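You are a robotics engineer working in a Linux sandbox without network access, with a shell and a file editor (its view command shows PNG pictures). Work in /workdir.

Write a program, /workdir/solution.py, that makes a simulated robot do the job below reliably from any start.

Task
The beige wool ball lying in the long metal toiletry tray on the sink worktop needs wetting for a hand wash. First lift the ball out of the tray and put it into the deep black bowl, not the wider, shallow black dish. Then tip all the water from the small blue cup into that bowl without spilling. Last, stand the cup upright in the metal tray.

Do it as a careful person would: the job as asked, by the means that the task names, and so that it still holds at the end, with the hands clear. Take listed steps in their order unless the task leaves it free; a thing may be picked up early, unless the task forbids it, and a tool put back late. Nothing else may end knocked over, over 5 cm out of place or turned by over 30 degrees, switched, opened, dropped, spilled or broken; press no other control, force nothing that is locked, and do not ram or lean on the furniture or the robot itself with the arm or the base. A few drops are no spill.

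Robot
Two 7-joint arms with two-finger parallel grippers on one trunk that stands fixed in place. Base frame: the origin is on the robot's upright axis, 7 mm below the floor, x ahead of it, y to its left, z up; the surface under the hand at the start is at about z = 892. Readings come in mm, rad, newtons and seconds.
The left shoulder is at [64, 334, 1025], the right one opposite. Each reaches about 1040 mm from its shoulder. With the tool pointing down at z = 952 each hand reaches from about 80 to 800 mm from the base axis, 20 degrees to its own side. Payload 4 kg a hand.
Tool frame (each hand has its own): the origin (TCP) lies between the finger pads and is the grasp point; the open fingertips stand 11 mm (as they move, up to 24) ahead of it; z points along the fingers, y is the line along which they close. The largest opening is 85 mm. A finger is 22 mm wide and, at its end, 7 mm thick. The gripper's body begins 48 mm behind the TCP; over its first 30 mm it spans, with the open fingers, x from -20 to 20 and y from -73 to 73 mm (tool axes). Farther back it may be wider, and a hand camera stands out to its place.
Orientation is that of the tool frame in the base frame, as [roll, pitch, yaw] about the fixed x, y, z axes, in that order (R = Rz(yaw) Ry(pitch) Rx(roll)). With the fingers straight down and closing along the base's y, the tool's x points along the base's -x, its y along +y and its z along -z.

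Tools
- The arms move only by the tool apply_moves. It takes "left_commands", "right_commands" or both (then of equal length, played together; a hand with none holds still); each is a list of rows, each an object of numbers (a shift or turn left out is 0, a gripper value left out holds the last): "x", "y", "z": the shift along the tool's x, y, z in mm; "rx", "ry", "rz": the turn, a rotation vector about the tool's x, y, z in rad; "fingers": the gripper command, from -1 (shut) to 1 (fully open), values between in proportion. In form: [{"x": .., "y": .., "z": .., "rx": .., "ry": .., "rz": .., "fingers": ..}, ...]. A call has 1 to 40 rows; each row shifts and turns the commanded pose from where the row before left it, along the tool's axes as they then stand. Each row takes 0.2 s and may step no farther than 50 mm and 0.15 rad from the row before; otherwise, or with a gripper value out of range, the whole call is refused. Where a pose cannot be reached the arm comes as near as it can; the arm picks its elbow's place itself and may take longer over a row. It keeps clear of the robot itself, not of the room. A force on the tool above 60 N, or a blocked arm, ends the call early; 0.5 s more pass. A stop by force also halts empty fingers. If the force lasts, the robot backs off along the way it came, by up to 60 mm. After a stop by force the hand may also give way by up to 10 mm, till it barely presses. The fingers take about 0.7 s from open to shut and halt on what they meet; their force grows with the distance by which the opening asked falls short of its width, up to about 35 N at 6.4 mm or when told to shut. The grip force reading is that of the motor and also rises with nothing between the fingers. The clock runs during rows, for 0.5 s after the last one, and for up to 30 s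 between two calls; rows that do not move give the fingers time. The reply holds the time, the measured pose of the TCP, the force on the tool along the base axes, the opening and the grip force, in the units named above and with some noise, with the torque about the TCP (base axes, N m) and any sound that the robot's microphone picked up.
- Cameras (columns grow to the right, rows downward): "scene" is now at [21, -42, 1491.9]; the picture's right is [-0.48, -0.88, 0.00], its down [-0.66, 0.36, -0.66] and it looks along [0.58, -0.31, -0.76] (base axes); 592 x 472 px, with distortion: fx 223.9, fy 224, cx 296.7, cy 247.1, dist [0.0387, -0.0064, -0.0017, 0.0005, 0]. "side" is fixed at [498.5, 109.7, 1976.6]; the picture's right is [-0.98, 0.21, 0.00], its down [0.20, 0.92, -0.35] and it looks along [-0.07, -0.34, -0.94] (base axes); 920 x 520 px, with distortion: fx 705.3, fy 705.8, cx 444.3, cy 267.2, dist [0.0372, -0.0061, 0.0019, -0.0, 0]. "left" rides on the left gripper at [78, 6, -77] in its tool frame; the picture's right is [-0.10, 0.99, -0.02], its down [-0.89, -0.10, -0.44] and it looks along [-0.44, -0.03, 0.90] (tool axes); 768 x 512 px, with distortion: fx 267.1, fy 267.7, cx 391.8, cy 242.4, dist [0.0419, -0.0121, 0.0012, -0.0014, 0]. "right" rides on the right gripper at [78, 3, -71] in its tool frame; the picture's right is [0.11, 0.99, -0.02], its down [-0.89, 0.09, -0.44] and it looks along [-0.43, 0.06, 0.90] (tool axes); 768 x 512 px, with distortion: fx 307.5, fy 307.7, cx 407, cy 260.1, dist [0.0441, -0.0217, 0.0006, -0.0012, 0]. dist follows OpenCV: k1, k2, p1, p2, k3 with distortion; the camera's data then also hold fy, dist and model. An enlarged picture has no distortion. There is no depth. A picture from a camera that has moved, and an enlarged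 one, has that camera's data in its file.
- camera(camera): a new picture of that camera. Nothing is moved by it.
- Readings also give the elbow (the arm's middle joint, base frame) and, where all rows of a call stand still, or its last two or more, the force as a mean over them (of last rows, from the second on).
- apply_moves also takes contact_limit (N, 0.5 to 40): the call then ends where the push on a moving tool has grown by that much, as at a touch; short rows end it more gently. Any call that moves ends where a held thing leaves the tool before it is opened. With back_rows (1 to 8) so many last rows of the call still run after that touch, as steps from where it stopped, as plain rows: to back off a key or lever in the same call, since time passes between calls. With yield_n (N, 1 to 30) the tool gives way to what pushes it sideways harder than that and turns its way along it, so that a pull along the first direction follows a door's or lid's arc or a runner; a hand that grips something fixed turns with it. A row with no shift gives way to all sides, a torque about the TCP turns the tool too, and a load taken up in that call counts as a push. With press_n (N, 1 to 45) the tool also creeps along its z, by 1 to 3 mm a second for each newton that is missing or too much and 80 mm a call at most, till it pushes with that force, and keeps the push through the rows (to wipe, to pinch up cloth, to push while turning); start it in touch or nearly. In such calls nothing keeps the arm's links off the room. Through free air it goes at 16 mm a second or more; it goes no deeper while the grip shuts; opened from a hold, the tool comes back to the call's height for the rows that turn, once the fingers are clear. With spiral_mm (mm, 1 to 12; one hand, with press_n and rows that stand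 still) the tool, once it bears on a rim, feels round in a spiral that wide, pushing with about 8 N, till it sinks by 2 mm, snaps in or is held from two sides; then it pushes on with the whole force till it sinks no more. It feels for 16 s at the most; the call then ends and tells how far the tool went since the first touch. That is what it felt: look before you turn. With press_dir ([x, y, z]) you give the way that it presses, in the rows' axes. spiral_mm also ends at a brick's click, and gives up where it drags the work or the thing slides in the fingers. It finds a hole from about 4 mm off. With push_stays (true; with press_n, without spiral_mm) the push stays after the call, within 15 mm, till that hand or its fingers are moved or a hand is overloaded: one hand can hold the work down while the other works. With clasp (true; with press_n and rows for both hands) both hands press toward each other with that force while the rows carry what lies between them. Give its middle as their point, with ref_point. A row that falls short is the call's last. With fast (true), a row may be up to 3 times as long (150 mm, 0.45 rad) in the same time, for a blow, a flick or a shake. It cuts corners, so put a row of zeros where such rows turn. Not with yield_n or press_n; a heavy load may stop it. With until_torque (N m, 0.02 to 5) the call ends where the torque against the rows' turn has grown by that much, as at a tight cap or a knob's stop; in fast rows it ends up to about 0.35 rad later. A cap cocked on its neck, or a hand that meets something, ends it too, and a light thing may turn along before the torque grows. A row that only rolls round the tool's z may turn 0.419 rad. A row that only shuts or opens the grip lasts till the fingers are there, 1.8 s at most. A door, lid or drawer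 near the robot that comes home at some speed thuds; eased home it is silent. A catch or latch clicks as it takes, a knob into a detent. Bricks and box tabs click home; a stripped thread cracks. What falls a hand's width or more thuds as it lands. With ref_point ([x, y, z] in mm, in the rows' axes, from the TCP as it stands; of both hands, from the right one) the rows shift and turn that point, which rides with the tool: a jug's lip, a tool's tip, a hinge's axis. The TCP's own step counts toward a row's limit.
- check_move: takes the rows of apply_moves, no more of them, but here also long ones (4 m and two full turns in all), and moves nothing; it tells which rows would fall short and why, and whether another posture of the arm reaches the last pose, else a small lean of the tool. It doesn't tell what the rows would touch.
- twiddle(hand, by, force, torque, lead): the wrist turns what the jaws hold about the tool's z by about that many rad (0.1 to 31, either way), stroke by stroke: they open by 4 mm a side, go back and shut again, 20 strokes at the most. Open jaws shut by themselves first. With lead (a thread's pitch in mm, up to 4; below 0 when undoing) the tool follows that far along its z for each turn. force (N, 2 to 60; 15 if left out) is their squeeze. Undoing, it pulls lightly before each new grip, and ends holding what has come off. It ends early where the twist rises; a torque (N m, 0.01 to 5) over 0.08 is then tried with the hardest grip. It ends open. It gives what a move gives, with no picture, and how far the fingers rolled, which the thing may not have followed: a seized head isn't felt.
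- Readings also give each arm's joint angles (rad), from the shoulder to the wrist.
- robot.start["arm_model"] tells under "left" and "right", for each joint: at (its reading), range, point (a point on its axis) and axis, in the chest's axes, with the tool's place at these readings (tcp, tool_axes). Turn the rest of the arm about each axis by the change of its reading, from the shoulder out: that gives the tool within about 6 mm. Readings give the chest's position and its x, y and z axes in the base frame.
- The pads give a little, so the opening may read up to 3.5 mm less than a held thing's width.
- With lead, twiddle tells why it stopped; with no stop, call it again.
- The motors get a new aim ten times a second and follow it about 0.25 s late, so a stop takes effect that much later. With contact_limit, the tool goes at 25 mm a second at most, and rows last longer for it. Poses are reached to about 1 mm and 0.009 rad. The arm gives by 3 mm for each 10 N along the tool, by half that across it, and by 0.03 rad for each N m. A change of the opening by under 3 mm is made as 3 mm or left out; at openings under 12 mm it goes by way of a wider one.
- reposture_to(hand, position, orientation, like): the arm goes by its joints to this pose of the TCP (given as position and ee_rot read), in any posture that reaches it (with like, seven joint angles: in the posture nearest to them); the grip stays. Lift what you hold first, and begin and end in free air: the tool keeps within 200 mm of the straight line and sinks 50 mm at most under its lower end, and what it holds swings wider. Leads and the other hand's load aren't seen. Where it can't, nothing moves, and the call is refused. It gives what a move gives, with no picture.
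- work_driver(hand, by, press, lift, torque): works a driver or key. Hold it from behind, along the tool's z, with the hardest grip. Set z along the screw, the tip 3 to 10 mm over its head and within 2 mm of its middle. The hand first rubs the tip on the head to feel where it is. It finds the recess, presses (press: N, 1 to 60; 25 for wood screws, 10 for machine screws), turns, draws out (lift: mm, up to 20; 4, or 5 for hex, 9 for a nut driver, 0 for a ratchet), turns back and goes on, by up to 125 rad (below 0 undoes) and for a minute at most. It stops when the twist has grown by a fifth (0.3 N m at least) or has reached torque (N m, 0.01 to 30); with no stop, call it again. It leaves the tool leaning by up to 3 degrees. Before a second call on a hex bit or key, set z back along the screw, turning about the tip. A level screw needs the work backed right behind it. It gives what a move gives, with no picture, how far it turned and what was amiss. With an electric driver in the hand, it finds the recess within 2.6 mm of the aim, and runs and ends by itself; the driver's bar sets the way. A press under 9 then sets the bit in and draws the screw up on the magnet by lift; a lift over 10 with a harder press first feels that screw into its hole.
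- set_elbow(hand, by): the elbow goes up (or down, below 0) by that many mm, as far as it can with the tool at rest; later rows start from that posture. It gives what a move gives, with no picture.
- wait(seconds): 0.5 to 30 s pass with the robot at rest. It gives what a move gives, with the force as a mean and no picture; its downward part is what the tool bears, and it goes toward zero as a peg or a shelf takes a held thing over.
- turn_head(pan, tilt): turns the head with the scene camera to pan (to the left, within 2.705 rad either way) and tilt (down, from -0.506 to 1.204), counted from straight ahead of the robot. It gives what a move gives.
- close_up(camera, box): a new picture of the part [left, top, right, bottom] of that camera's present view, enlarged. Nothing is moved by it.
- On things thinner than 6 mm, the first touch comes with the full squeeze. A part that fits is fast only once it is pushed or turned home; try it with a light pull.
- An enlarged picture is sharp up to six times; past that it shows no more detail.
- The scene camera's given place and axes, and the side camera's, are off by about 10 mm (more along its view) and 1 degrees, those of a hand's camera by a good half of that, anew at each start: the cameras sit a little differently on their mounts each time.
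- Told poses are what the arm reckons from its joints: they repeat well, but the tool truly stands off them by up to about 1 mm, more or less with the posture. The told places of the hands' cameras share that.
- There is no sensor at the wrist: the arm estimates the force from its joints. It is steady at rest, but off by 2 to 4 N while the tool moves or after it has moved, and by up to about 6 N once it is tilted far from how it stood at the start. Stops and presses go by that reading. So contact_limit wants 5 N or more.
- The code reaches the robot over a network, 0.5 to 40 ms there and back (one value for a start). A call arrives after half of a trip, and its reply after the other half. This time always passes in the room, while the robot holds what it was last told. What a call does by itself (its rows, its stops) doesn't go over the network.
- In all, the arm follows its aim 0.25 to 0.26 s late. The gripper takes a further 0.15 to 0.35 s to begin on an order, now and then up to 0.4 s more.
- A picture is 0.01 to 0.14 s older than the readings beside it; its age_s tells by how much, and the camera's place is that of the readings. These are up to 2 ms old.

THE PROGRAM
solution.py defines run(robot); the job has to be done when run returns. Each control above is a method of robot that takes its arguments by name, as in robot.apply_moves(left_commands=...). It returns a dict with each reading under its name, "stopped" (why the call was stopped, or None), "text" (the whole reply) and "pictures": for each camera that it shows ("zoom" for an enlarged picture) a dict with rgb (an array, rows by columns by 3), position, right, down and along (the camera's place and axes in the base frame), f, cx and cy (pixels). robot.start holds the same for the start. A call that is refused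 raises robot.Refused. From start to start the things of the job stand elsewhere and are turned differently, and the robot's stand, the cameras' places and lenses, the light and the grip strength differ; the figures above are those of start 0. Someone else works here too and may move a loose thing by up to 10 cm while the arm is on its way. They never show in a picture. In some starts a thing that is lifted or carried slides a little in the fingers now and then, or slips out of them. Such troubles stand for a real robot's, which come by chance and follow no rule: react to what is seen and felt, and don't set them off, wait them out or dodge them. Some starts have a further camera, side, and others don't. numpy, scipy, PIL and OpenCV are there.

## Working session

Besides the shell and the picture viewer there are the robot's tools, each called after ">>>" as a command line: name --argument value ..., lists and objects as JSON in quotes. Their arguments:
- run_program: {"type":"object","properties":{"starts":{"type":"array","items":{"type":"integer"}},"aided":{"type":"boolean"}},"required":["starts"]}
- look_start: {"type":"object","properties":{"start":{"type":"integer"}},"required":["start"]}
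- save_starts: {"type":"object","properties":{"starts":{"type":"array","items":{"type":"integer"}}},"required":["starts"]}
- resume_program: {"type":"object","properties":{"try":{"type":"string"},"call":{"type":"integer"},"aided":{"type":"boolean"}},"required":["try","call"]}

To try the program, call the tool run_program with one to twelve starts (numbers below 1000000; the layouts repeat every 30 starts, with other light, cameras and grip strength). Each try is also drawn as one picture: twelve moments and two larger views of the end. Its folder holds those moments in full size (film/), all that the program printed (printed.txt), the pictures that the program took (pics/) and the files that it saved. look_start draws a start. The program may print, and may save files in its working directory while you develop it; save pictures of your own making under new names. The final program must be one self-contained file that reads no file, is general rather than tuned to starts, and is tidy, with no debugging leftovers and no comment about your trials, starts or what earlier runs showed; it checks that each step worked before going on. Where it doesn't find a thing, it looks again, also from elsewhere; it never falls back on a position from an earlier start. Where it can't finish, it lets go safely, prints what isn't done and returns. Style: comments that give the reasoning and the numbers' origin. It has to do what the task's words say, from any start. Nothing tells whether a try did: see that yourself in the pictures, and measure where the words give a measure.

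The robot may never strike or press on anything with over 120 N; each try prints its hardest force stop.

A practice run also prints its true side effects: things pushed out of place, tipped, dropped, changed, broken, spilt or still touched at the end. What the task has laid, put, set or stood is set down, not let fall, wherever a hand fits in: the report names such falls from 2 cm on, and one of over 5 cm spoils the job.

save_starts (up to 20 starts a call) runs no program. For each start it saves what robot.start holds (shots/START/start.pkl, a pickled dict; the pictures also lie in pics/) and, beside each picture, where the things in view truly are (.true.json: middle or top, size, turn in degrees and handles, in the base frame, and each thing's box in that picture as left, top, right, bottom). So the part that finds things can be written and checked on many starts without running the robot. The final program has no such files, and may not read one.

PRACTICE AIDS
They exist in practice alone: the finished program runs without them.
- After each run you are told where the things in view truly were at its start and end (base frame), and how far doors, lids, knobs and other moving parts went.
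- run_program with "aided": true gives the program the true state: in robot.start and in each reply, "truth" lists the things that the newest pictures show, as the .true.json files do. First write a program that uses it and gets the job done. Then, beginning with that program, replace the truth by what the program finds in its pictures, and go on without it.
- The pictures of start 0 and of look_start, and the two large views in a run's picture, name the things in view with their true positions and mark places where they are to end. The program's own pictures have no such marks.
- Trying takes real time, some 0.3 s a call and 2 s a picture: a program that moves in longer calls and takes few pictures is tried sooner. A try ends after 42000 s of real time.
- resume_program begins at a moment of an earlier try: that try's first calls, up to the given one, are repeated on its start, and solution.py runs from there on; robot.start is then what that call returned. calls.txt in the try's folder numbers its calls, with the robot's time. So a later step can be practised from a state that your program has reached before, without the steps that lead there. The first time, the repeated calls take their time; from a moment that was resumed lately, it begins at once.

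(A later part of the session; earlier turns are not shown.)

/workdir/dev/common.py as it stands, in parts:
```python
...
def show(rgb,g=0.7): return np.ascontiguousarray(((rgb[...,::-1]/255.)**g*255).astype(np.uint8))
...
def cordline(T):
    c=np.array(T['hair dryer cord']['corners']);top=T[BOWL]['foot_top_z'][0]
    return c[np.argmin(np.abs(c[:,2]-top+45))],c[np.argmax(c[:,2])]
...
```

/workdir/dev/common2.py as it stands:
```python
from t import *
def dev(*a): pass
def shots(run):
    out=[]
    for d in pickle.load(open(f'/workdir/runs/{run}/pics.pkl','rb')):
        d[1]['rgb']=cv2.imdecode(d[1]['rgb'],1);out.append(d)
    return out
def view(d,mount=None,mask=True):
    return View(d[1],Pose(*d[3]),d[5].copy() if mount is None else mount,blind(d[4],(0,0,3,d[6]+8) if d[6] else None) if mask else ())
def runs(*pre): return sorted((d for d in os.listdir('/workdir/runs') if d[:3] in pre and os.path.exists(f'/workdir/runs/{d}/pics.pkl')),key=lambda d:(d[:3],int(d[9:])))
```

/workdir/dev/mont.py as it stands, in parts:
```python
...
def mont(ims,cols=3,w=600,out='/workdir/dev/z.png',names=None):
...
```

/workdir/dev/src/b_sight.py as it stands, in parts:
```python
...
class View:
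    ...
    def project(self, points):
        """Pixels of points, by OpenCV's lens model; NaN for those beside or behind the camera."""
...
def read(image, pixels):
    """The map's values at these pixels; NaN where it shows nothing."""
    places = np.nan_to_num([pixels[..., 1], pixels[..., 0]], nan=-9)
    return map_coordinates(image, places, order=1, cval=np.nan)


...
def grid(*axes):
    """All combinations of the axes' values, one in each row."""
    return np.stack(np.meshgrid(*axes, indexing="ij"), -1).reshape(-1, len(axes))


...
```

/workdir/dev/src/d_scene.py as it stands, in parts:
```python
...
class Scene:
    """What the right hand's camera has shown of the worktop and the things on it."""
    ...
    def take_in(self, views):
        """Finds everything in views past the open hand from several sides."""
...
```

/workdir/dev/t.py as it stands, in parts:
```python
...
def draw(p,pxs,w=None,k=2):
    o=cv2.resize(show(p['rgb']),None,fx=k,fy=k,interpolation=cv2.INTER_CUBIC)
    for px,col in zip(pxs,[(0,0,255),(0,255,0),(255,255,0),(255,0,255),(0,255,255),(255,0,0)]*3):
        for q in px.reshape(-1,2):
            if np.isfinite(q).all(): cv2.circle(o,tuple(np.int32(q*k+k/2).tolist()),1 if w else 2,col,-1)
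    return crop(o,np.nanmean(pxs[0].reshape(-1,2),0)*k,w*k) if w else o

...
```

>>> run_program --starts '[61,93,70,72,75,78,43,44,46,47,49,65]' --aided true

```text
start 61: the program ran to its end; ended at 34 s after 17 calls; force stops 0; side effects: none; picture: runs/024_start61/film.png
truly, at the start (base frame, mm): wool dryer ball middle [813.0, -235.0, 907.0], turned 124.0 degrees; black bowl middle [443.0, -380.0, 912.0], turned -114.0 degrees; detergent cup middle [291.0, -191.0, 886.0], turned -20.0 degrees; silver tray middle [804.0, -325.0, 879.0], turned 178.0 degrees; hair dryer cord middle [338.0, -379.0, 895.0]; hair dryer switch middle [635.0, -392.0, 1439.0], slid to 0.0 (shut 0.0, open 23.0); hair dryer stand middle [660.0, -394.0, 1144.0], turned 177.0 degrees; hair dryer middle [672.0, -385.0, 1435.0], turned 159.0 degrees
truly, at the end (base frame, mm): wool dryer ball middle [813.0, -235.0, 907.0], turned 124.0 degrees; black bowl middle [443.0, -380.0, 912.0], turned -114.0 degrees; detergent cup middle [291.0, -191.0, 886.0], turned -20.0 degrees; silver tray middle [804.0, -325.0, 879.0], turned 178.0 degrees; faucet spout middle [797.0, 109.0, 969.0], turned to 0.0 degrees (shut -40.0, open 40.0); hair dryer middle [672.0, -385.0, 1435.0], turned 159.0 degrees; hair dryer switch middle [635.0, -392.0, 1439.0], slid to 0.0 (shut 0.0, open 23.0); hair dryer stand middle [660.0, -394.0, 1144.0], turned 177.0 degrees; cold tap middle [851.0, 52.0, 911.0], turned to 0.0 degrees (shut 0.0, open 120.0); hair oil bottle middle [795.0, -353.0, 940.0], turned -112.0 degrees
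truly, parts that move: hair dryer switch slides from 0 (shut) to 23 (open) mm: 0 at the start, 0 to 0 on the way, 0 at the end; faucet spout turns from -40 (shut) to 40 (open) degrees: 0 at the start, 0 to 0 on the way, 0 at the end; cold tap turns from 0 (shut) to 120 (open) degrees: 0 at the start, 0 to 0 on the way, 0 at the end; hot tap turns from 0 (shut) to 120 (open) degrees: 0 at the start, 0 to 0 on the way, 0 at the end
The job is done.

start 93: the program ran to its end; ended at 35 s after 17 calls; force stops 0; side effects: none; picture: runs/024_start93/film.png
truly, at the start (base frame, mm): wool dryer ball middle [899.0, -170.0, 988.0], turned 29.0 degrees; black bowl middle [539.0, -401.0, 993.0], turned 171.0 degrees; detergent cup middle [553.0, -196.0, 965.0], turned -2.0 degrees; silver tray middle [901.0, -246.0, 958.0], turned -175.0 degrees; hair dryer cord middle [412.0, -377.0, 975.0]; hair drawer middle [506.0, -298.0, 814.0], slid to 0.0 (shut 0.0, open 384.0); hair dryer stand middle [757.0, -343.0, 1242.0], turned -175.0 degrees
truly, at the end (base frame, mm): wool dryer ball middle [899.0, -170.0, 988.0], turned 29.0 degrees; black bowl middle [539.0, -401.0, 993.0], turned 171.0 degrees; detergent cup middle [553.0, -196.0, 965.0], turned -2.0 degrees; silver tray middle [901.0, -246.0, 958.0], turned -175.0 degrees; hair dryer stand middle [757.0, -343.0, 1242.0], turned -175.0 degrees; faucet spout middle [826.0, 212.0, 1054.0], turned to 0.0 degrees (shut -40.0, open 40.0); hair oil bottle middle [896.0, -277.0, 1027.0], turned -105.0 degrees; hair dryer cord middle [412.0, -377.0, 975.0]; cold tap middle [892.0, 160.0, 992.0], turned to 0.0 degrees (shut 0.0, open 120.0); hand cream tube middle [916.0, -337.0, 1055.0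], turned -120.0 degrees
truly, parts that move: hair drawer slides from 0 (shut) to 384 (open) mm: 0 at the start, 0 to 0 on the way, 0 at the end; faucet spout turns from -40 (shut) to 40 (open) degrees: 0 at the start, 0 to 0 on the way, 0 at the end; cold tap turns from 0 (shut) to 120 (open) degrees: 0 at the start, 0 to 0 on the way, 0 at the end
The job is done.

start 70: the program ran to its end; ended at 30 s after 17 calls; force stops 0; side effects: none; picture: runs/024_start70/film.png
truly, at the start (base frame, mm): wool dryer ball middle [750.0, -256.0, 888.0], turned -63.0 degrees; black bowl middle [403.0, -346.0, 892.0], turned 69.0 degrees; detergent cup middle [236.0, -272.0, 867.0], turned 35.0 degrees; silver tray middle [749.0, -323.0, 861.0], turned 178.0 degrees; hair dryer cord middle [300.0, -369.0, 876.0]; hair dryer switch middle [587.0, -382.0, 1401.0], slid to 0.0 (shut 0.0, open 22.0); hair dryer stand middle [611.0, -384.0, 1116.0], turned 177.0 degrees; faucet spout middle [746.0, 100.0, 947.0], turned to 0.0 degrees (shut -40.0, open 40.0); hair dryer middle [623.0, -376.0, 1397.0], turned 159.0 degrees; washing machine power button middle [551.0, -711.0, 987.0], slid to -0.0 (shut 0.0, open 4.0); curling iron middle [501.0, -766.0, 1381.0], turned 177.0 degrees; cold tap middle [798.0, 45.0, 892.0], turned to 0.0 degrees (shut 0.0, open 120.0)
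truly, at the end (base frame, mm): wool dryer ball middle [750.0, -256.0, 888.0], turned -63.0 degrees; black bowl middle [403.0, -346.0, 892.0], turned 69.0 degrees; detergent cup middle [236.0, -272.0, 867.0], turned 35.0 degrees; silver tray middle [749.0, -323.0, 861.0], turned 178.0 degrees; hair dryer middle [623.0, -376.0, 1397.0], turned 159.0 degrees; faucet spout middle [746.0, 100.0, 947.0], turned to 0.0 degrees (shut -40.0, open 40.0); hair dryer switch middle [587.0, -382.0, 1401.0], slid to 0.0 (shut 0.0, open 22.0); cold tap middle [798.0, 45.0, 892.0], turned to 0.0 degrees (shut 0.0, open 120.0); hair dryer stand middle [611.0, -384.0, 1116.0], turned 177.0 degrees; hair oil bottle middle [741.0, -350.0, 928.0], turned -112.0 degrees; hot tap middle [805.0, 159.0, 892.0], turned to 0.0 degrees (shut 0.0, open 120.0)
truly, parts that move: hair dryer switch slides from 0 (shut) to 22 (open) mm: 0 at the start, 0 to 0 on the way, 0 at the end; faucet spout turns from -40 (shut) to 40 (open) degrees: 0 at the start, 0 to 0 on the way, 0 at the end; washing machine power button slides from 0 (shut) to 4 (open) mm: -0 at the start, -0 to -0 on the way, -0 at the end; cold tap turns from 0 (shut) to 120 (open) degrees: 0 at the start, 0 to 0 on the way, 0 at the end; hot tap turns from 0 (shut) to 120 (open) degrees: 0 at the start, 0 to 0 on the way, 0 at the end
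The job is done.

start 72: the program ran to its end; ended at 24 s after 17 calls; force stops 0; side effects: none; picture: runs/024_start72/film.png
truly, at the start (base frame, mm): wool dryer ball middle [840.0, -195.0, 985.0], turned 103.0 degrees; black bowl middle [452.0, -407.0, 990.0], turned -64.0 degrees; detergent cup middle [281.0, -203.0, 961.0], turned -50.0 degrees; silver tray middle [850.0, -292.0, 955.0], turned -179.0 degrees; hair dryer stand middle [693.0, -380.0, 1241.0], turned -179.0 degrees; hair dryer cord middle [344.0, -388.0, 971.0]; hair drawer middle [445.0, -316.0, 809.0], slid to 0.0 (shut 0.0, open 388.0); hair oil bottle middle [842.0, -323.0, 1023.0], turned -109.0 degrees; hand cream tube middle [858.0, -385.0, 1051.0], turned -124.0 degrees; washing machine power button middle [653.0, -751.0, 1095.0], slid to -0.0 (shut 0.0, open 4.0)
truly, at the end (base frame, mm): wool dryer ball middle [840.0, -195.0, 985.0], turned 103.0 degrees; black bowl middle [452.0, -407.0, 990.0], turned -64.0 degrees; detergent cup middle [281.0, -203.0, 961.0], turned -50.0 degrees; silver tray middle [850.0, -292.0, 955.0], turned -179.0 degrees; faucet spout middle [805.0, 174.0, 1051.0], turned to 0.0 degrees (shut -40.0, open 40.0); hair dryer stand middle [693.0, -380.0, 1241.0], turned -179.0 degrees; hair oil bottle middle [842.0, -323.0, 1023.0], turned -109.0 degrees; cold tap middle [868.0, 116.0, 989.0], turned to 0.0 degrees (shut 0.0, open 120.0); hand cream tube middle [858.0, -385.0, 1051.0], turned -124.0 degrees
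truly, parts that move: hair drawer slides from 0 (shut) to 388 (open) mm: 0 at the start, 0 to 0 on the way, 0 at the end; washing machine power button slides from 0 (shut) to 4 (open) mm: -0 at the start, -0 to -0 on the way, -0 at the end; faucet spout turns from -40 (shut) to 40 (open) degrees: 0 at the start, 0 to 0 on the way, 0 at the end; cold tap turns from 0 (shut) to 120 (open) degrees: 0 at the start, 0 to 0 on the way, 0 at the end; hot tap turns from 0 (shut) to 120 (open) degrees: 0 at the start, 0 to 0 on the way, 0 at the end
The job is done.

start 75: the program ran to its end; ended at 26 s after 17 calls; force stops 0; side effects: none; picture: runs/024_start75/film.png
truly, at the start (base frame, mm): wool dryer ball middle [788.0, -222.0, 894.0], turned -164.0 degrees; black bowl middle [434.0, -328.0, 898.0], turned -23.0 degrees; detergent cup middle [364.0, -160.0, 873.0], turned -98.0 degrees; silver tray middle [801.0, -300.0, 866.0], turned 178.0 degrees; hair dryer cord middle [342.0, -359.0, 881.0]; hair dryer switch middle [634.0, -369.0, 1415.0], slid to 0.0 (shut 0.0, open 22.0); hair dryer stand middle [659.0, -370.0, 1126.0], turned 177.0 degrees; hair dryer middle [671.0, -361.0, 1411.0], turned 160.0 degrees; faucet spout middle [788.0, 124.0, 954.0], turned to 0.0 degrees (shut -40.0, open 40.0); curling iron middle [553.0, -760.0, 1394.0], turned 178.0 degrees; washing machine power button middle [603.0, -703.0, 994.0], slid to -0.0 (shut 0.0, open 4.0)
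truly, at the end (base frame, mm): wool dryer ball middle [788.0, -222.0, 894.0], turned -164.0 degrees; black bowl middle [434.0, -328.0, 898.0], turned -23.0 degrees; detergent cup middle [364.0, -160.0, 873.0], turned -98.0 degrees; silver tray middle [801.0, -300.0, 866.0], turned 178.0 degrees; hair dryer middle [671.0, -361.0, 1411.0], turned 160.0 degrees; hair dryer switch middle [634.0, -369.0, 1415.0], slid to 0.0 (shut 0.0, open 22.0); faucet spout middle [788.0, 124.0, 954.0], turned to 0.0 degrees (shut -40.0, open 40.0); hair dryer stand middle [659.0, -370.0, 1126.0], turned 177.0 degrees; cold tap middle [842.0, 69.0, 897.0], turned to 0.0 degrees (shut 0.0, open 120.0); hair oil bottle middle [793.0, -327.0, 930.0], turned -112.0 degrees
truly, parts that move: hair dryer switch slides from 0 (shut) to 22 (open) mm: 0 at the start, 0 to 0 on the way, 0 at the end; faucet spout turns from -40 (shut) to 40 (open) degrees: 0 at the start, 0 to 0 on the way, 0 at the end; washing machine power button slides from 0 (shut) to 4 (open) mm: -0 at the start, -0 to -0 on the way, -0 at the end; cold tap turns from 0 (shut) to 120 (open) degrees: 0 at the start, 0 to 0 on the way, 0 at the end
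The job is done.

start 78: the program ran to its end; ended at 33 s after 17 calls; force stops 0; side effects: none; picture: runs/024_start78/film.png
truly, at the start (base frame, mm): wool dryer ball middle [917.0, -224.0, 1023.0], turned 146.0 degrees; black bowl middle [504.0, -391.0, 1028.0], turned -117.0 degrees; detergent cup middle [398.0, -176.0, 999.0], turned 152.0 degrees; silver tray middle [916.0, -324.0, 992.0], turned 179.0 degrees; hair dryer cord middle [391.0, -401.0, 1009.0]; hair drawer middle [499.0, -331.0, 841.0], slid to 0.0 (shut 0.0, open 402.0); hair dryer stand middle [754.0, -407.0, 1289.0], turned 178.0 degrees
truly, at the end (base frame, mm): wool dryer ball middle [917.0, -224.0, 1023.0], turned 146.0 degrees; black bowl middle [504.0, -391.0, 1028.0], turned -117.0 degrees; detergent cup middle [398.0, -176.0, 999.0], turned 152.0 degrees; silver tray middle [916.0, -324.0, 992.0], turned 179.0 degrees; hair dryer stand middle [754.0, -407.0, 1289.0], turned 178.0 degrees; faucet spout middle [892.0, 162.0, 1092.0], turned to 0.0 degrees (shut -40.0, open 40.0); hair dryer cord middle [391.0, -401.0, 1009.0]; cold tap middle [955.0, 100.0, 1028.0], turned to 0.0 degrees (shut 0.0, open 120.0); hair oil bottle middle [907.0, -356.0, 1062.0], turned -111.0 degrees; hair drawer middle [499.0, -331.0, 841.0], slid to 0.0 (shut 0.0, open 402.0)
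truly, parts that move: hair drawer slides from 0 (shut) to 402 (open) mm: 0 at the start, 0 to 0 on the way, 0 at the end; faucet spout turns from -40 (shut) to 40 (open) degrees: 0 at the start, 0 to 0 on the way, 0 at the end; cold tap turns from 0 (shut) to 120 (open) degrees: 0 at the start, 0 to 0 on the way, 0 at the end
The job is done.

start 43: the program ran to its end; ended at 34 s after 17 calls; force stops 0; side effects: none; picture: runs/024_start43/film.png
truly, at the start (base frame, mm): wool dryer ball middle [780.0, -111.0, 924.0], turned -11.0 degrees; black bowl middle [457.0, -203.0, 928.0], turned -90.0 degrees; detergent cup middle [272.0, -229.0, 902.0], turned 30.0 degrees; silver tray middle [801.0, -182.0, 895.0], turned -175.0 degrees; hair dryer cord middle [338.0, -308.0, 911.0]; hair dryer stand middle [663.0, -280.0, 1163.0], turned -176.0 degrees; hair dryer middle [674.0, -269.0, 1457.0], turned 167.0 degrees; faucet spout middle [734.0, 242.0, 986.0], turned to 0.0 degrees (shut -40.0, open 40.0)
truly, at the end (base frame, mm): wool dryer ball middle [780.0, -111.0, 924.0], turned -11.0 degrees; black bowl middle [457.0, -203.0, 928.0], turned -90.0 degrees; detergent cup middle [272.0, -229.0, 902.0], turned 30.0 degrees; silver tray middle [801.0, -182.0, 895.0], turned -175.0 degrees; hair dryer stand middle [663.0, -280.0, 1163.0], turned -176.0 degrees; hair dryer middle [674.0, -269.0, 1457.0], turned 167.0 degrees; hair oil bottle middle [796.0, -212.0, 961.0], turned -105.0 degrees; hand cream tube middle [814.0, -268.0, 975.0], turned -120.0 degrees; faucet spout middle [734.0, 242.0, 986.0], turned to 0.0 degrees (shut -40.0, open 40.0); cold tap middle [795.0, 193.0, 927.0], turned to 0.0 degrees (shut 0.0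, open 120.0)
truly, parts that move: faucet spout turns from -40 (shut) to 40 (open) degrees: 0 at the start, 0 to 0 on the way, 0 at the end; cold tap turns from 0 (shut) to 120 (open) degrees: 0 at the start, 0 to 0 on the way, 0 at the end
The job is done.

start 44: the program ran to its end; ended at 35 s after 17 calls; force stops 0; side effects: none; picture: runs/024_start44/film.png
truly, at the start (base frame, mm): wool dryer ball middle [771.0, -218.0, 916.0], turned -47.0 degrees; black bowl middle [483.0, -275.0, 920.0], turned -178.0 degrees; detergent cup middle [268.0, -203.0, 894.0], turned -161.0 degrees; silver tray middle [786.0, -297.0, 888.0], turned -178.0 degrees; hair dryer cord middle [322.0, -398.0, 903.0]; hair dryer switch middle [621.0, -382.0, 1452.0], slid to 0.0 (shut 0.0, open 23.0); hair dryer middle [658.0, -371.0, 1447.0], turned 165.0 degrees; hair dryer stand middle [646.0, -381.0, 1154.0], turned -178.0 degrees
truly, at the end (base frame, mm): wool dryer ball middle [771.0, -218.0, 916.0], turned -47.0 degrees; black bowl middle [483.0, -275.0, 920.0], turned -178.0 degrees; detergent cup middle [268.0, -203.0, 894.0], turned -161.0 degrees; silver tray middle [786.0, -297.0, 888.0], turned -178.0 degrees; faucet spout middle [736.0, 136.0, 978.0], turned to 0.0 degrees (shut -40.0, open 40.0); hair dryer middle [658.0, -371.0, 1447.0], turned 165.0 degrees; cold tap middle [796.0, 84.0, 920.0], turned to 0.0 degrees (shut 0.0, open 120.0); hair dryer stand middle [646.0, -381.0, 1154.0], turned -178.0 degrees; hair dryer switch middle [621.0, -382.0, 1452.0], slid to 0.0 (shut 0.0, open 23.0); hair oil bottle middle [780.0, -326.0, 951.0], turned -108.0 degrees; hand cream tube middle [796.0, -383.0, 968.0], turned -123.0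 degrees; hot tap middle [791.0, 203.0, 920.0], turned to 0.0 degrees (shut 0.0, open 120.0)
truly, parts that move: hair dryer switch slides from 0 (shut) to 23 (open) mm: 0 at the start, 0 to 0 on the way, 0 at the end; faucet spout turns from -40 (shut) to 40 (open) degrees: 0 at the start, 0 to 0 on the way, 0 at the end; cold tap turns from 0 (shut) to 120 (open) degrees: 0 at the start, 0 to 0 on the way, 0 at the end; hot tap turns from 0 (shut) to 120 (open) degrees: 0 at the start, 0 to 0 on the way, 0 at the end
The job is done.

start 46: the program ran to its end; ended at 29 s after 17 calls; force stops 0; side effects: none; picture: runs/024_start46/film.png
truly, at the start (base frame, mm): wool dryer ball middle [917.0, -265.0, 1002.0], turned -175.0 degrees; black bowl middle [510.0, -279.0, 1007.0], turned 87.0 degrees; detergent cup middle [328.0, -271.0, 979.0], turned 170.0 degrees; silver tray middle [908.0, -365.0, 972.0], turned 177.0 degrees; hair dryer cord middle [395.0, -420.0, 989.0]; hair drawer middle [503.0, -356.0, 825.0], slid to 0.0 (shut 0.0, open 392.0); hair dryer stand middle [748.0, -442.0, 1262.0], turned 176.0 degrees
truly, at the end (base frame, mm): wool dryer ball middle [917.0, -265.0, 1002.0], turned -175.0 degrees; black bowl middle [510.0, -279.0, 1007.0], turned 87.0 degrees; detergent cup middle [328.0, -271.0, 979.0], turned 170.0 degrees; silver tray middle [908.0, -365.0, 972.0], turned 177.0 degrees; faucet spout middle [909.0, 106.0, 1070.0], turned to 0.0 degrees (shut -40.0, open 40.0); hair dryer stand middle [748.0, -442.0, 1262.0], turned 176.0 degrees; cold tap middle [967.0, 42.0, 1006.0], turned to 0.0 degrees (shut 0.0, open 120.0); hair dryer cord middle [395.0, -420.0, 989.0]
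truly, parts that move: hair drawer slides from 0 (shut) to 392 (open) mm: 0 at the start, 0 to 0 on the way, 0 at the end; faucet spout turns from -40 (shut) to 40 (open) degrees: 0 at the start, 0 to 0 on the way, 0 at the end; cold tap turns from 0 (shut) to 120 (open) degrees: 0 at the start, 0 to 0 on the way, 0 at the end
The job is done.

start 47: the program ran to its end; ended at 33 s after 17 calls; force stops 0; side effects: none; picture: runs/024_start47/film.png
truly, at the start (base frame, mm): wool dryer ball middle [794.0, -248.0, 928.0], turned 1.0 degrees; black bowl middle [496.0, -270.0, 933.0], turned 176.0 degrees; detergent cup middle [307.0, -267.0, 906.0], turned 87.0 degrees; silver tray middle [790.0, -330.0, 899.0], turned -179.0 degrees; hair dryer cord middle [320.0, -375.0, 915.0]; hair dryer switch middle [623.0, -393.0, 1471.0], slid to 0.0 (shut 0.0, open 23.0); hair dryer stand middle [649.0, -395.0, 1170.0], turned 176.0 degrees; hair dryer middle [662.0, -386.0, 1467.0], turned 159.0 degrees
truly, at the end (base frame, mm): wool dryer ball middle [794.0, -248.0, 928.0], turned 1.0 degrees; black bowl middle [496.0, -270.0, 933.0], turned 176.0 degrees; detergent cup middle [307.0, -267.0, 906.0], turned 87.0 degrees; silver tray middle [790.0, -330.0, 899.0], turned -179.0 degrees; faucet spout middle [796.0, 116.0, 991.0], turned to 0.0 degrees (shut -40.0, open 40.0); hair dryer stand middle [649.0, -395.0, 1170.0], turned 176.0 degrees; hair dryer middle [662.0, -386.0, 1467.0], turned 159.0 degrees; cold tap middle [851.0, 58.0, 932.0], turned to 0.0 degrees (shut 0.0, open 120.0); hair oil bottle middle [783.0, -360.0, 961.0], turned -109.0 degrees; hair dryer switch middle [623.0, -393.0, 1471.0], slid to 0.0 (shut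 0.0, open 23.0)
truly, parts that move: hair dryer switch slides from 0 (shut) to 23 (open) mm: 0 at the start, 0 to 0 on the way, 0 at the end; faucet spout turns from -40 (shut) to 40 (open) degrees: 0 at the start, 0 to 0 on the way, 0 at the end; cold tap turns from 0 (shut) to 120 (open) degrees: 0 at the start, 0 to 0 on the way, 0 at the end; hot tap turns from 0 (shut) to 120 (open) degrees: 0 at the start, 0 to 0 on the way, 0 at the end
The job is done.

start 49: the program ran to its end; ended at 34 s after 17 calls; force stops 0; side effects: none; picture: runs/024_start49/film.png
truly, at the start (base frame, mm): wool dryer ball middle [773.0, -155.0, 902.0], turned -18.0 degrees; black bowl middle [456.0, -240.0, 906.0], turned 8.0 degrees; detergent cup middle [292.0, -272.0, 880.0], turned -171.0 degrees; silver tray middle [792.0, -245.0, 874.0], turned -176.0 degrees; hair dryer cord middle [339.0, -350.0, 889.0]; hair dryer switch middle [631.0, -334.0, 1425.0], slid to 0.0 (shut 0.0, open 23.0); faucet spout middle [742.0, 172.0, 962.0], turned to 0.0 degrees (shut -40.0, open 40.0); hair dryer stand middle [656.0, -333.0, 1134.0], turned -178.0 degrees; hair dryer middle [667.0, -323.0, 1421.0], turned 165.0 degrees
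truly, at the end (base frame, mm): wool dryer ball middle [773.0, -155.0, 902.0], turned -18.0 degrees; black bowl middle [456.0, -240.0, 906.0], turned 8.0 degrees; detergent cup middle [292.0, -272.0, 880.0], turned -171.0 degrees; silver tray middle [792.0, -245.0, 874.0], turned -176.0 degrees; hair dryer middle [667.0, -323.0, 1421.0], turned 165.0 degrees; hair dryer switch middle [631.0, -334.0, 1425.0], slid to 0.0 (shut 0.0, open 23.0); hair dryer stand middle [656.0, -333.0, 1134.0], turned -178.0 degrees; faucet spout middle [742.0, 172.0, 962.0], turned to 0.0 degrees (shut -40.0, open 40.0); hair oil bottle middle [787.0, -274.0, 940.0], turned -106.0 degrees; cold tap middle [800.0, 122.0, 905.0], turned to 0.0 degrees (shut 0.0, open 120.0); hand cream tube middle [803.0, -329.0, 961.0], turned -121.0 degrees
truly, parts that move: hair dryer switch slides from 0 (shut) to 23 (open) mm: 0 at the start, 0 to 0 on the way, 0 at the end; faucet spout turns from -40 (shut) to 40 (open) degrees: 0 at the start, 0 to 0 on the way, 0 at the end; cold tap turns from 0 (shut) to 120 (open) degrees: 0 at the start, 0 to 0 on the way, 0 at the end; hot tap turns from 0 (shut) to 120 (open) degrees: 0 at the start, 0 to 0 on the way, 0 at the end
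The job is done.

start 65: the program ran to its end; ended at 34 s after 17 calls; force stops 0; side effects: none; picture: runs/024_start65/film.png
truly, at the start (base frame, mm): wool dryer ball middle [804.0, -212.0, 940.0], turned 136.0 degrees; black bowl middle [509.0, -253.0, 945.0], turned 180.0 degrees; detergent cup middle [343.0, -229.0, 918.0], turned 140.0 degrees; silver tray middle [815.0, -288.0, 911.0], turned 180.0 degrees; hair dryer cord middle [340.0, -370.0, 927.0]; hair dryer stand middle [670.0, -367.0, 1181.0], turned 180.0 degrees
truly, at the end (base frame, mm): wool dryer ball middle [804.0, -212.0, 940.0], turned 136.0 degrees; black bowl middle [509.0, -253.0, 945.0], turned 180.0 degrees; detergent cup middle [343.0, -229.0, 918.0], turned 140.0 degrees; silver tray middle [815.0, -288.0, 911.0], turned 180.0 degrees; faucet spout middle [782.0, 152.0, 1003.0], turned to 0.0 degrees (shut -40.0, open 40.0); hair dryer stand middle [670.0, -367.0, 1181.0], turned 180.0 degrees; hair dryer middle [682.0, -358.0, 1479.0], turned 162.0 degrees; hair oil bottle middle [807.0, -317.0, 983.0], turned -110.0 degrees; cold tap middle [841.0, 97.0, 944.0], turned to 0.0 degrees (shut 0.0, open 120.0); hand cream tube middle [821.0, -375.0, 991.0], turned -125.0 degrees
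truly, parts that move: faucet spout turns from -40 (shut) to 40 (open) degrees: 0 at the start, 0 to 0 on the way, 0 at the end; cold tap turns from 0 (shut) to 120 (open) degrees: 0 at the start, 0 to 0 on the way, 0 at the end; hot tap turns from 0 (shut) to 120 (open) degrees: 0 at the start, 0 to 0 on the way, 0 at the end
The job is done.
```

```bash
cd /workdir/dev && for r in ../runs/024*; do echo $r; grep -A1 "== survey" $r/log.txt; done; cat > c1.py <<'E'
from common2 import *
ims=[]
for run in ('024_start93','024_start70'):
    D=shots(run)
    for d in D[:6]:
        v=view(d,D[-1][5]);ims.append(show(d[1]['rgb']))
mont(ims,3,620)
E
python3 c1.py
```

```text
../runs/024_start43
== survey True t 34.0 cpu 5.3 top 885.0482025218841
   ball [ 781.1 -111.   888.5   33.8] 0.98 [ 1.1 -0.  -2.6] bowl [ 457.2 -202.   885.    91.3] 0.88 [ 0.2  1.  -0.9] cup [ 272.  -228.   885.    33.3] 0.87 [-0.   1.  -2.1] tray [ 801.7 -182.7  885.   277.4   94.3] 0.70 [ 0.7 -0.7 -1.4]
../runs/024_start44
== survey True t 34.6 cpu 5.2 top 877.4187040093506
   ball [ 770.9 -215.7  880.9   33.4] 1.00 [-0.1  2.3 -2.7] bowl [ 483.1 -274.2  877.4   90.5] 0.86 [ 0.1  0.8 -0.9] cup [ 267.4 -202.1  877.4   33.1] 0.89 [-0.6  0.9 -1.8] tray [ 787.9 -296.7  877.4  277.2   94.3] 0.88 [ 1.9  0.3 -2. ]
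../runs/024_start46
== survey True t 29.2 cpu 5.5 top 962.9050948076209
   ball [ 917.8 -264.2  966.4   36.4] 0.81 [ 0.8  0.8 -0.3] bowl [ 509.8 -278.   962.9   98.3] 0.82 [-0.2  1.   1.1] cup [ 328.8 -270.9  962.9   36.1] 0.89 [ 0.8  0.1 -0. ] tray [ 913.9 -367.4  962.9  299.1   88.6] 0.77 [ 5.9 -2.4  0.2]
../runs/024_start47
== survey True t 33.4 cpu 5.4 top 890.9352856150015
   ball [ 794.8 -248.6  894.4   34. ] 0.99 [ 0.8 -0.6 -0.6] bowl [ 495.9 -271.7  890.9   90.7] 0.91 [-0.1 -1.7 -0.3] cup [ 308.1 -266.9  890.9   33.3] 0.95 [ 1.1  0.1 -0.2] tray [ 789.4 -334.4  890.9  279.9   91. ] 0.80 [-0.6 -4.4  0.6]
../runs/024_start49
== survey True t 33.8 cpu 5.3 top 865.0390025247887
   ball [ 773.3 -155.3  868.5   32.9] 1.00 [ 0.3 -0.3 -1.5] bowl [ 455.8 -241.   865.    87.8] 0.92 [-0.2 -1.  -0.6] cup [ 291.7 -271.   865.    32. ] 0.88 [-0.3  1.  -0.7] tray [ 792.2 -246.3  865.   270.    93.4] 0.86 [ 0.2 -1.3 -0.6]
../runs/024_start61
== survey True t 33.5 cpu 5.9 top 871.7448356062398
   ball [ 812.4 -234.4  875.2   32.9] 0.95 [-0.6  0.6  0.2] bowl [ 441.4 -378.5  871.7   87.3] 0.62 [-1.6  1.5 -0.1] cup [ 291.8 -189.6  871.7   32.7] 0.91 [0.8 1.4 0.3] tray [ 806.4 -327.   871.7  271.9   85.8] 0.88 [ 2.4 -2.   1.2]
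../runs/024_start65
== survey True t 34.3 cpu 5.7 top 902.625778806602
   ball [ 804.4 -212.4  906.1   34. ] 0.96 [ 0.4 -0.4 -0.9] bowl [ 508.5 -254.8  902.6   91. ] 0.89 [-0.5 -1.8 -0.5] cup [ 343.5 -229.2  902.6   33.7] 0.97 [ 0.5 -0.2 -0.4] tray [ 819.3 -289.9  902.6  279.7   90.4] 0.79 [ 4.3 -1.9  0.3]
../runs/024_start70
== survey True t 30.1 cpu 5.8 top 852.3307389911853
   ball [ 751.4 -256.7  855.8   32. ] 0.96 [ 1.4 -0.7 -1.1] bowl [ 403.5 -347.2  852.3   86.7] 0.77 [ 0.5 -1.2  0.2] cup [ 235.2 -271.   852.3   32. ] 0.94 [-0.8  1.  -0.4] tray [ 748.9 -325.9  852.3  266.3   88.6] 0.82 [-0.1 -2.9 -0.4]
../runs/024_start72
== survey True t 24.2 cpu 5.8 top 945.1697488460546
   ball [ 840.2 -194.   948.7   36.1] 0.94 [ 0.2  1.  -1.4] bowl [ 450.4 -406.8  945.2   95.6] 0.60 [-1.6  0.2 -0.9] cup [ 282.4 -201.6  945.2   35.8] 0.90 [1.4 1.4 0.1] tray [ 855.  -294.1  945.2  298.    91. ] 0.77 [ 5.  -2.1 -0.6]
../runs/024_start75
== survey True t 25.7 cpu 5.2 top 854.1043769730904
   ball [ 788.6 -222.6  857.6   33. ] 0.98 [ 0.6 -0.6 -4.4] bowl [ 432.4 -329.9  854.1   87.8] 0.78 [-1.6 -1.9 -3.5] cup [ 363.8 -160.1  854.1   33. ] 0.88 [-0.2 -0.1 -4.2] tray [ 803.4 -302.6  854.1  270.1   86.3] 0.83 [ 2.4 -2.6 -3.5]
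../runs/024_start78
== survey True t 32.9 cpu 5.6 top 982.4656780221923
   ball [ 918.6 -224.7  986.    37.2] 0.81 [ 1.6 -0.7 -0.9] bowl [ 502.9 -392.5  982.5   98.4] 0.66 [-1.1 -1.5 -0.3] cup [ 398.1 -174.6  982.5   37.2] 0.87 [0.1 1.4 0. ] tray [ 922.  -327.2  982.5  307.4   89.3] 0.79 [ 6.  -3.2 -0. ]
../runs/024_start93
== survey True t 35.1 cpu 5.3 top 948.2502713881589
   ball [ 900.3 -170.   951.8   35.5] 0.84 [ 1.3  0.  -1.8] bowl [ 537.4 -402.1  948.3   94. ] 0.63 [-1.6 -1.1 -1.5] cup [ 552.6 -196.4  948.3   36. ] 0.94 [-0.4 -0.4 -0.7] tray [ 907.8 -247.6  948.3  295.6   92.7] 0.77 [ 6.8 -1.6 -0.6]
```

View /workdir/dev/z.png

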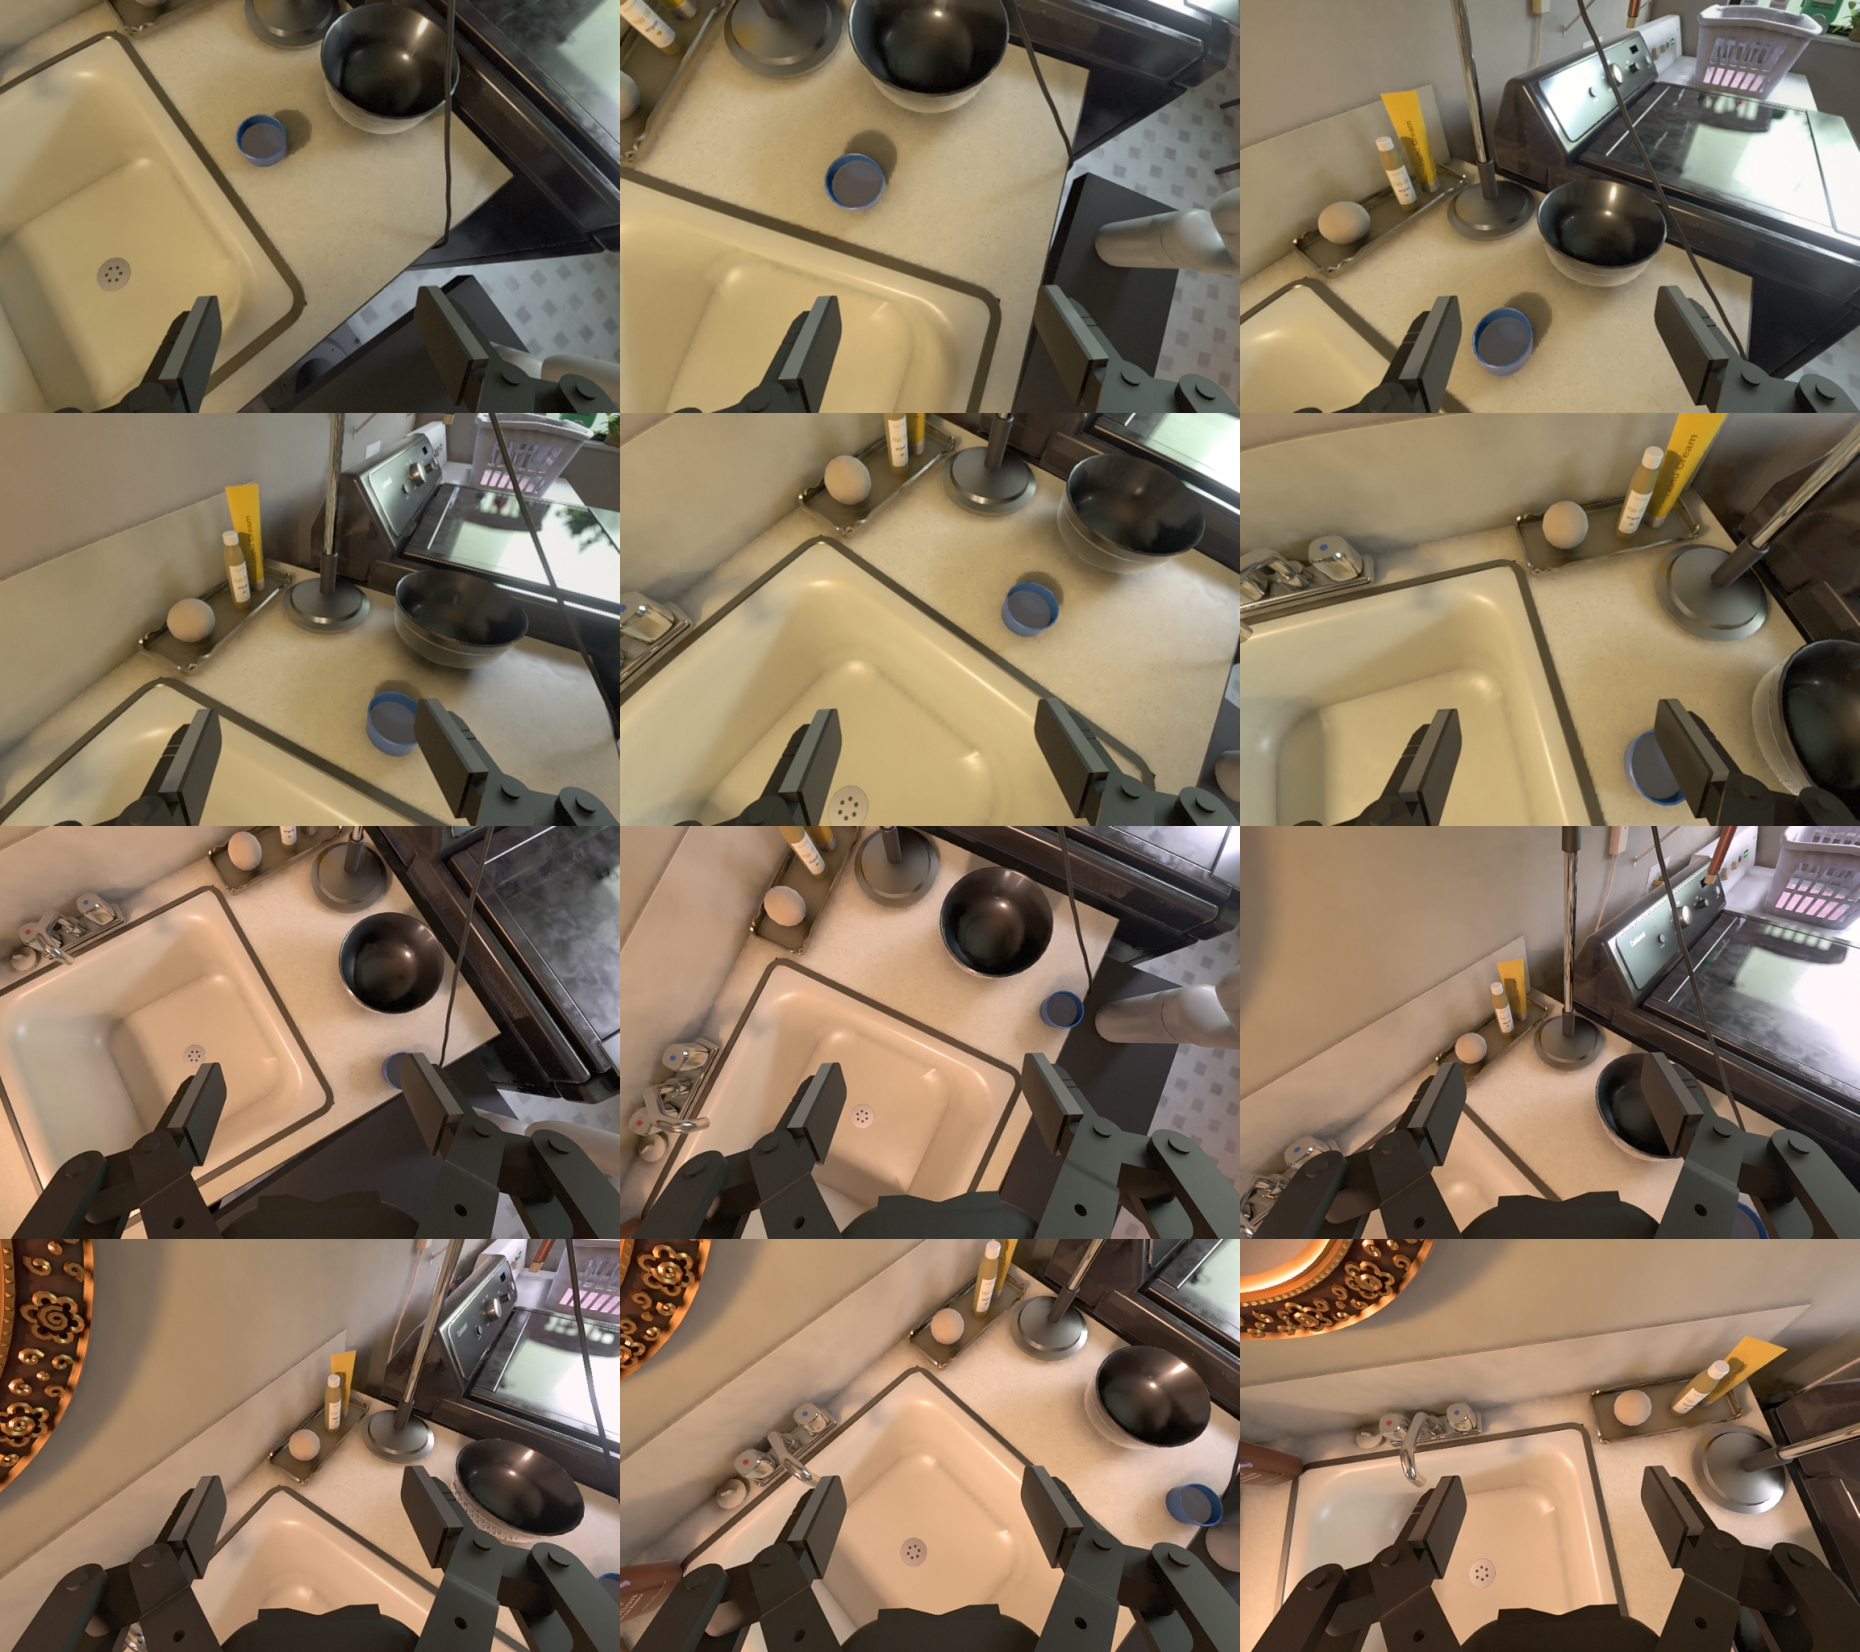

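```bash
cd /workdir/dev && cat > c2.py <<'E'
from common2 import *
def find_cord(views,top):
    thin = [np.minimum(cv2.morphologyEx(view.whole, cv2.MORPH_BLACKHAT, np.ones((13, 13))), 0.5)
            * np.isfinite(view.maps["dark"]) for view in views]
    def curves(numbers,heights):
        # numbers: x,y at 200, slopes, bend
        h=(heights[:,None]-200)/200
        return np.concatenate([h**np.arange(3)@numbers.reshape(-1,3,2),np.tile(top+heights[:,None],(len(numbers),1,1))],2)
    lines = grid(np.arange(300, 640, 12), np.arange(-520, -200, 12), np.arange(130,190,12), np.arange(-70, 10, 12), -10, 0)
    finer = grid(*[(-1, 0, 1)]*5,0)
    for blur,step,keep in ((7,4,100),(3,2,30),(3,2,30),(1,1,10),(1,1,1)):
        points=curves(lines,np.linspace(30,400,24))
        scores = sum(np.nansum(read(maximum_filter(image, blur), view.project(points)), 1) for image, view in zip(thin, views))
        best = lines[np.argsort(-scores)[:keep]]
        lines = (best[:, None] + step*finer).reshape(-1, 6)
    return best[0],curves(best[:1],np.arange(0,501,25))[0],scores.max()
ims=[];OUT={}
for run in runs('023','024'):
    D=shots(run);S=Scene();V=[view(d,S.mount) for d in D[:6]];Scene.find_cord=lambda s,v:0;S.take_in(V);t0=time.time()
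    n,P,s=find_cord(V,S.top);a,b=cordline(D[3][2]);C=a+(P[:,2:]-a[2])*(b-a)/(b-a)[2]
    print(run[9:].ljust(3),n,'%.1f'%s,'dx',(P-C)[::4,0].round(),'dy',(P-C)[::4,1].round(),'%.1fs'%(time.time()-t0));OUT[run]=S.mount.copy(),S.top,P
    for k in range(4): ims.append(draw(D[k][1],[V[k].project(P)],k=1))
pickle.dump(OUT,open('cords.pkl','wb'))
mont(ims[4:20],4,480)
E
python3 c2.py
```

```text
0   [ 394 -388  169  -47  -18    0] 31.0 dx [-30.  -6.  10.  16.  13.   1.] dy [ 2.  2.  1.  0. -1. -1.] 0.9s
6   [ 513 -310  174  -21  -17    0] 28.3 dx [-28.  -4.  10.  17.  15.   4.] dy [-3. -2. -1.  0.  1.  2.] 0.9s
43  [ 411 -319  176  -31  -19    0] 24.9 dx [-30.  -4.  13.  20.  18.   6.] dy [ 4.  2. -0. -2. -5. -7.] 0.9s
44  [ 393 -406  174  -33  -19    0] 25.4 dx [-31.  -5.  11.  18.  15.   3.] dy [4. 4. 4. 4. 4. 4.] 0.9s
46  [ 458 -434  165  -44  -19    0] 20.2 dx [-27.  -4.  11.  15.  10.  -4.] dy [-2.  0.  3.  6.  8. 11.] 0.9s
47  [ 391 -396  168  -53  -19    0] 25.4 dx [-28.  -3.  12.  18.  15.   2.] dy [ 2.  0. -2. -4. -6. -8.] 0.9s
49  [ 410 -358  174  -38  -18    0] 28.9 dx [-32.  -8.   8.  15.  13.   2.] dy [10.  7.  5.  2. -1. -4.] 1.0s
61  [ 409 -395  169  -51  -19    0] 30.8 dx [-30.  -5.  10.  16.  13.  -0.] dy [ 7.  5.  3.  1. -1. -3.] 1.0s
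65  [ 414 -386  164  -30  -19    0] 16.6 dx [-20.   2.  14.  16.   9.  -7.] dy [-10.  -5.  -1.   4.   8.  13.] 1.0s
70  [ 372 -382  163  -44  -17    0] 22.7 dx [-24.  -3.  10.  13.   9.  -4.] dy [ 2.  4.  6.  8. 10. 12.] 1.0s
72  [ 413 -403  171  -35  -19    0] 19.4 dx [-25.   0.  15.  21.  18.   5.] dy [-5. -4. -3. -2. -1. -1.] 1.0s
75  [ 412 -377  169  -48  -18    0] 28.9 dx [-29.  -5.  10.  16.  14.   2.] dy [ 2.  1. -0. -1. -2. -4.] 1.1s
78  [ 454 -417  178  -55  -19    0] 17.7 dx [-36.  -7.  12.  22.  23.  14.] dy [ 11.   5.  -2.  -8. -14. -20.] 1.0s
93  [ 477 -380  178  -28  -19    0] 20.6 dx [-35.  -7.  10.  18.  17.   6.] dy [8. 7. 5. 4. 2. 1.] 1.0s
```

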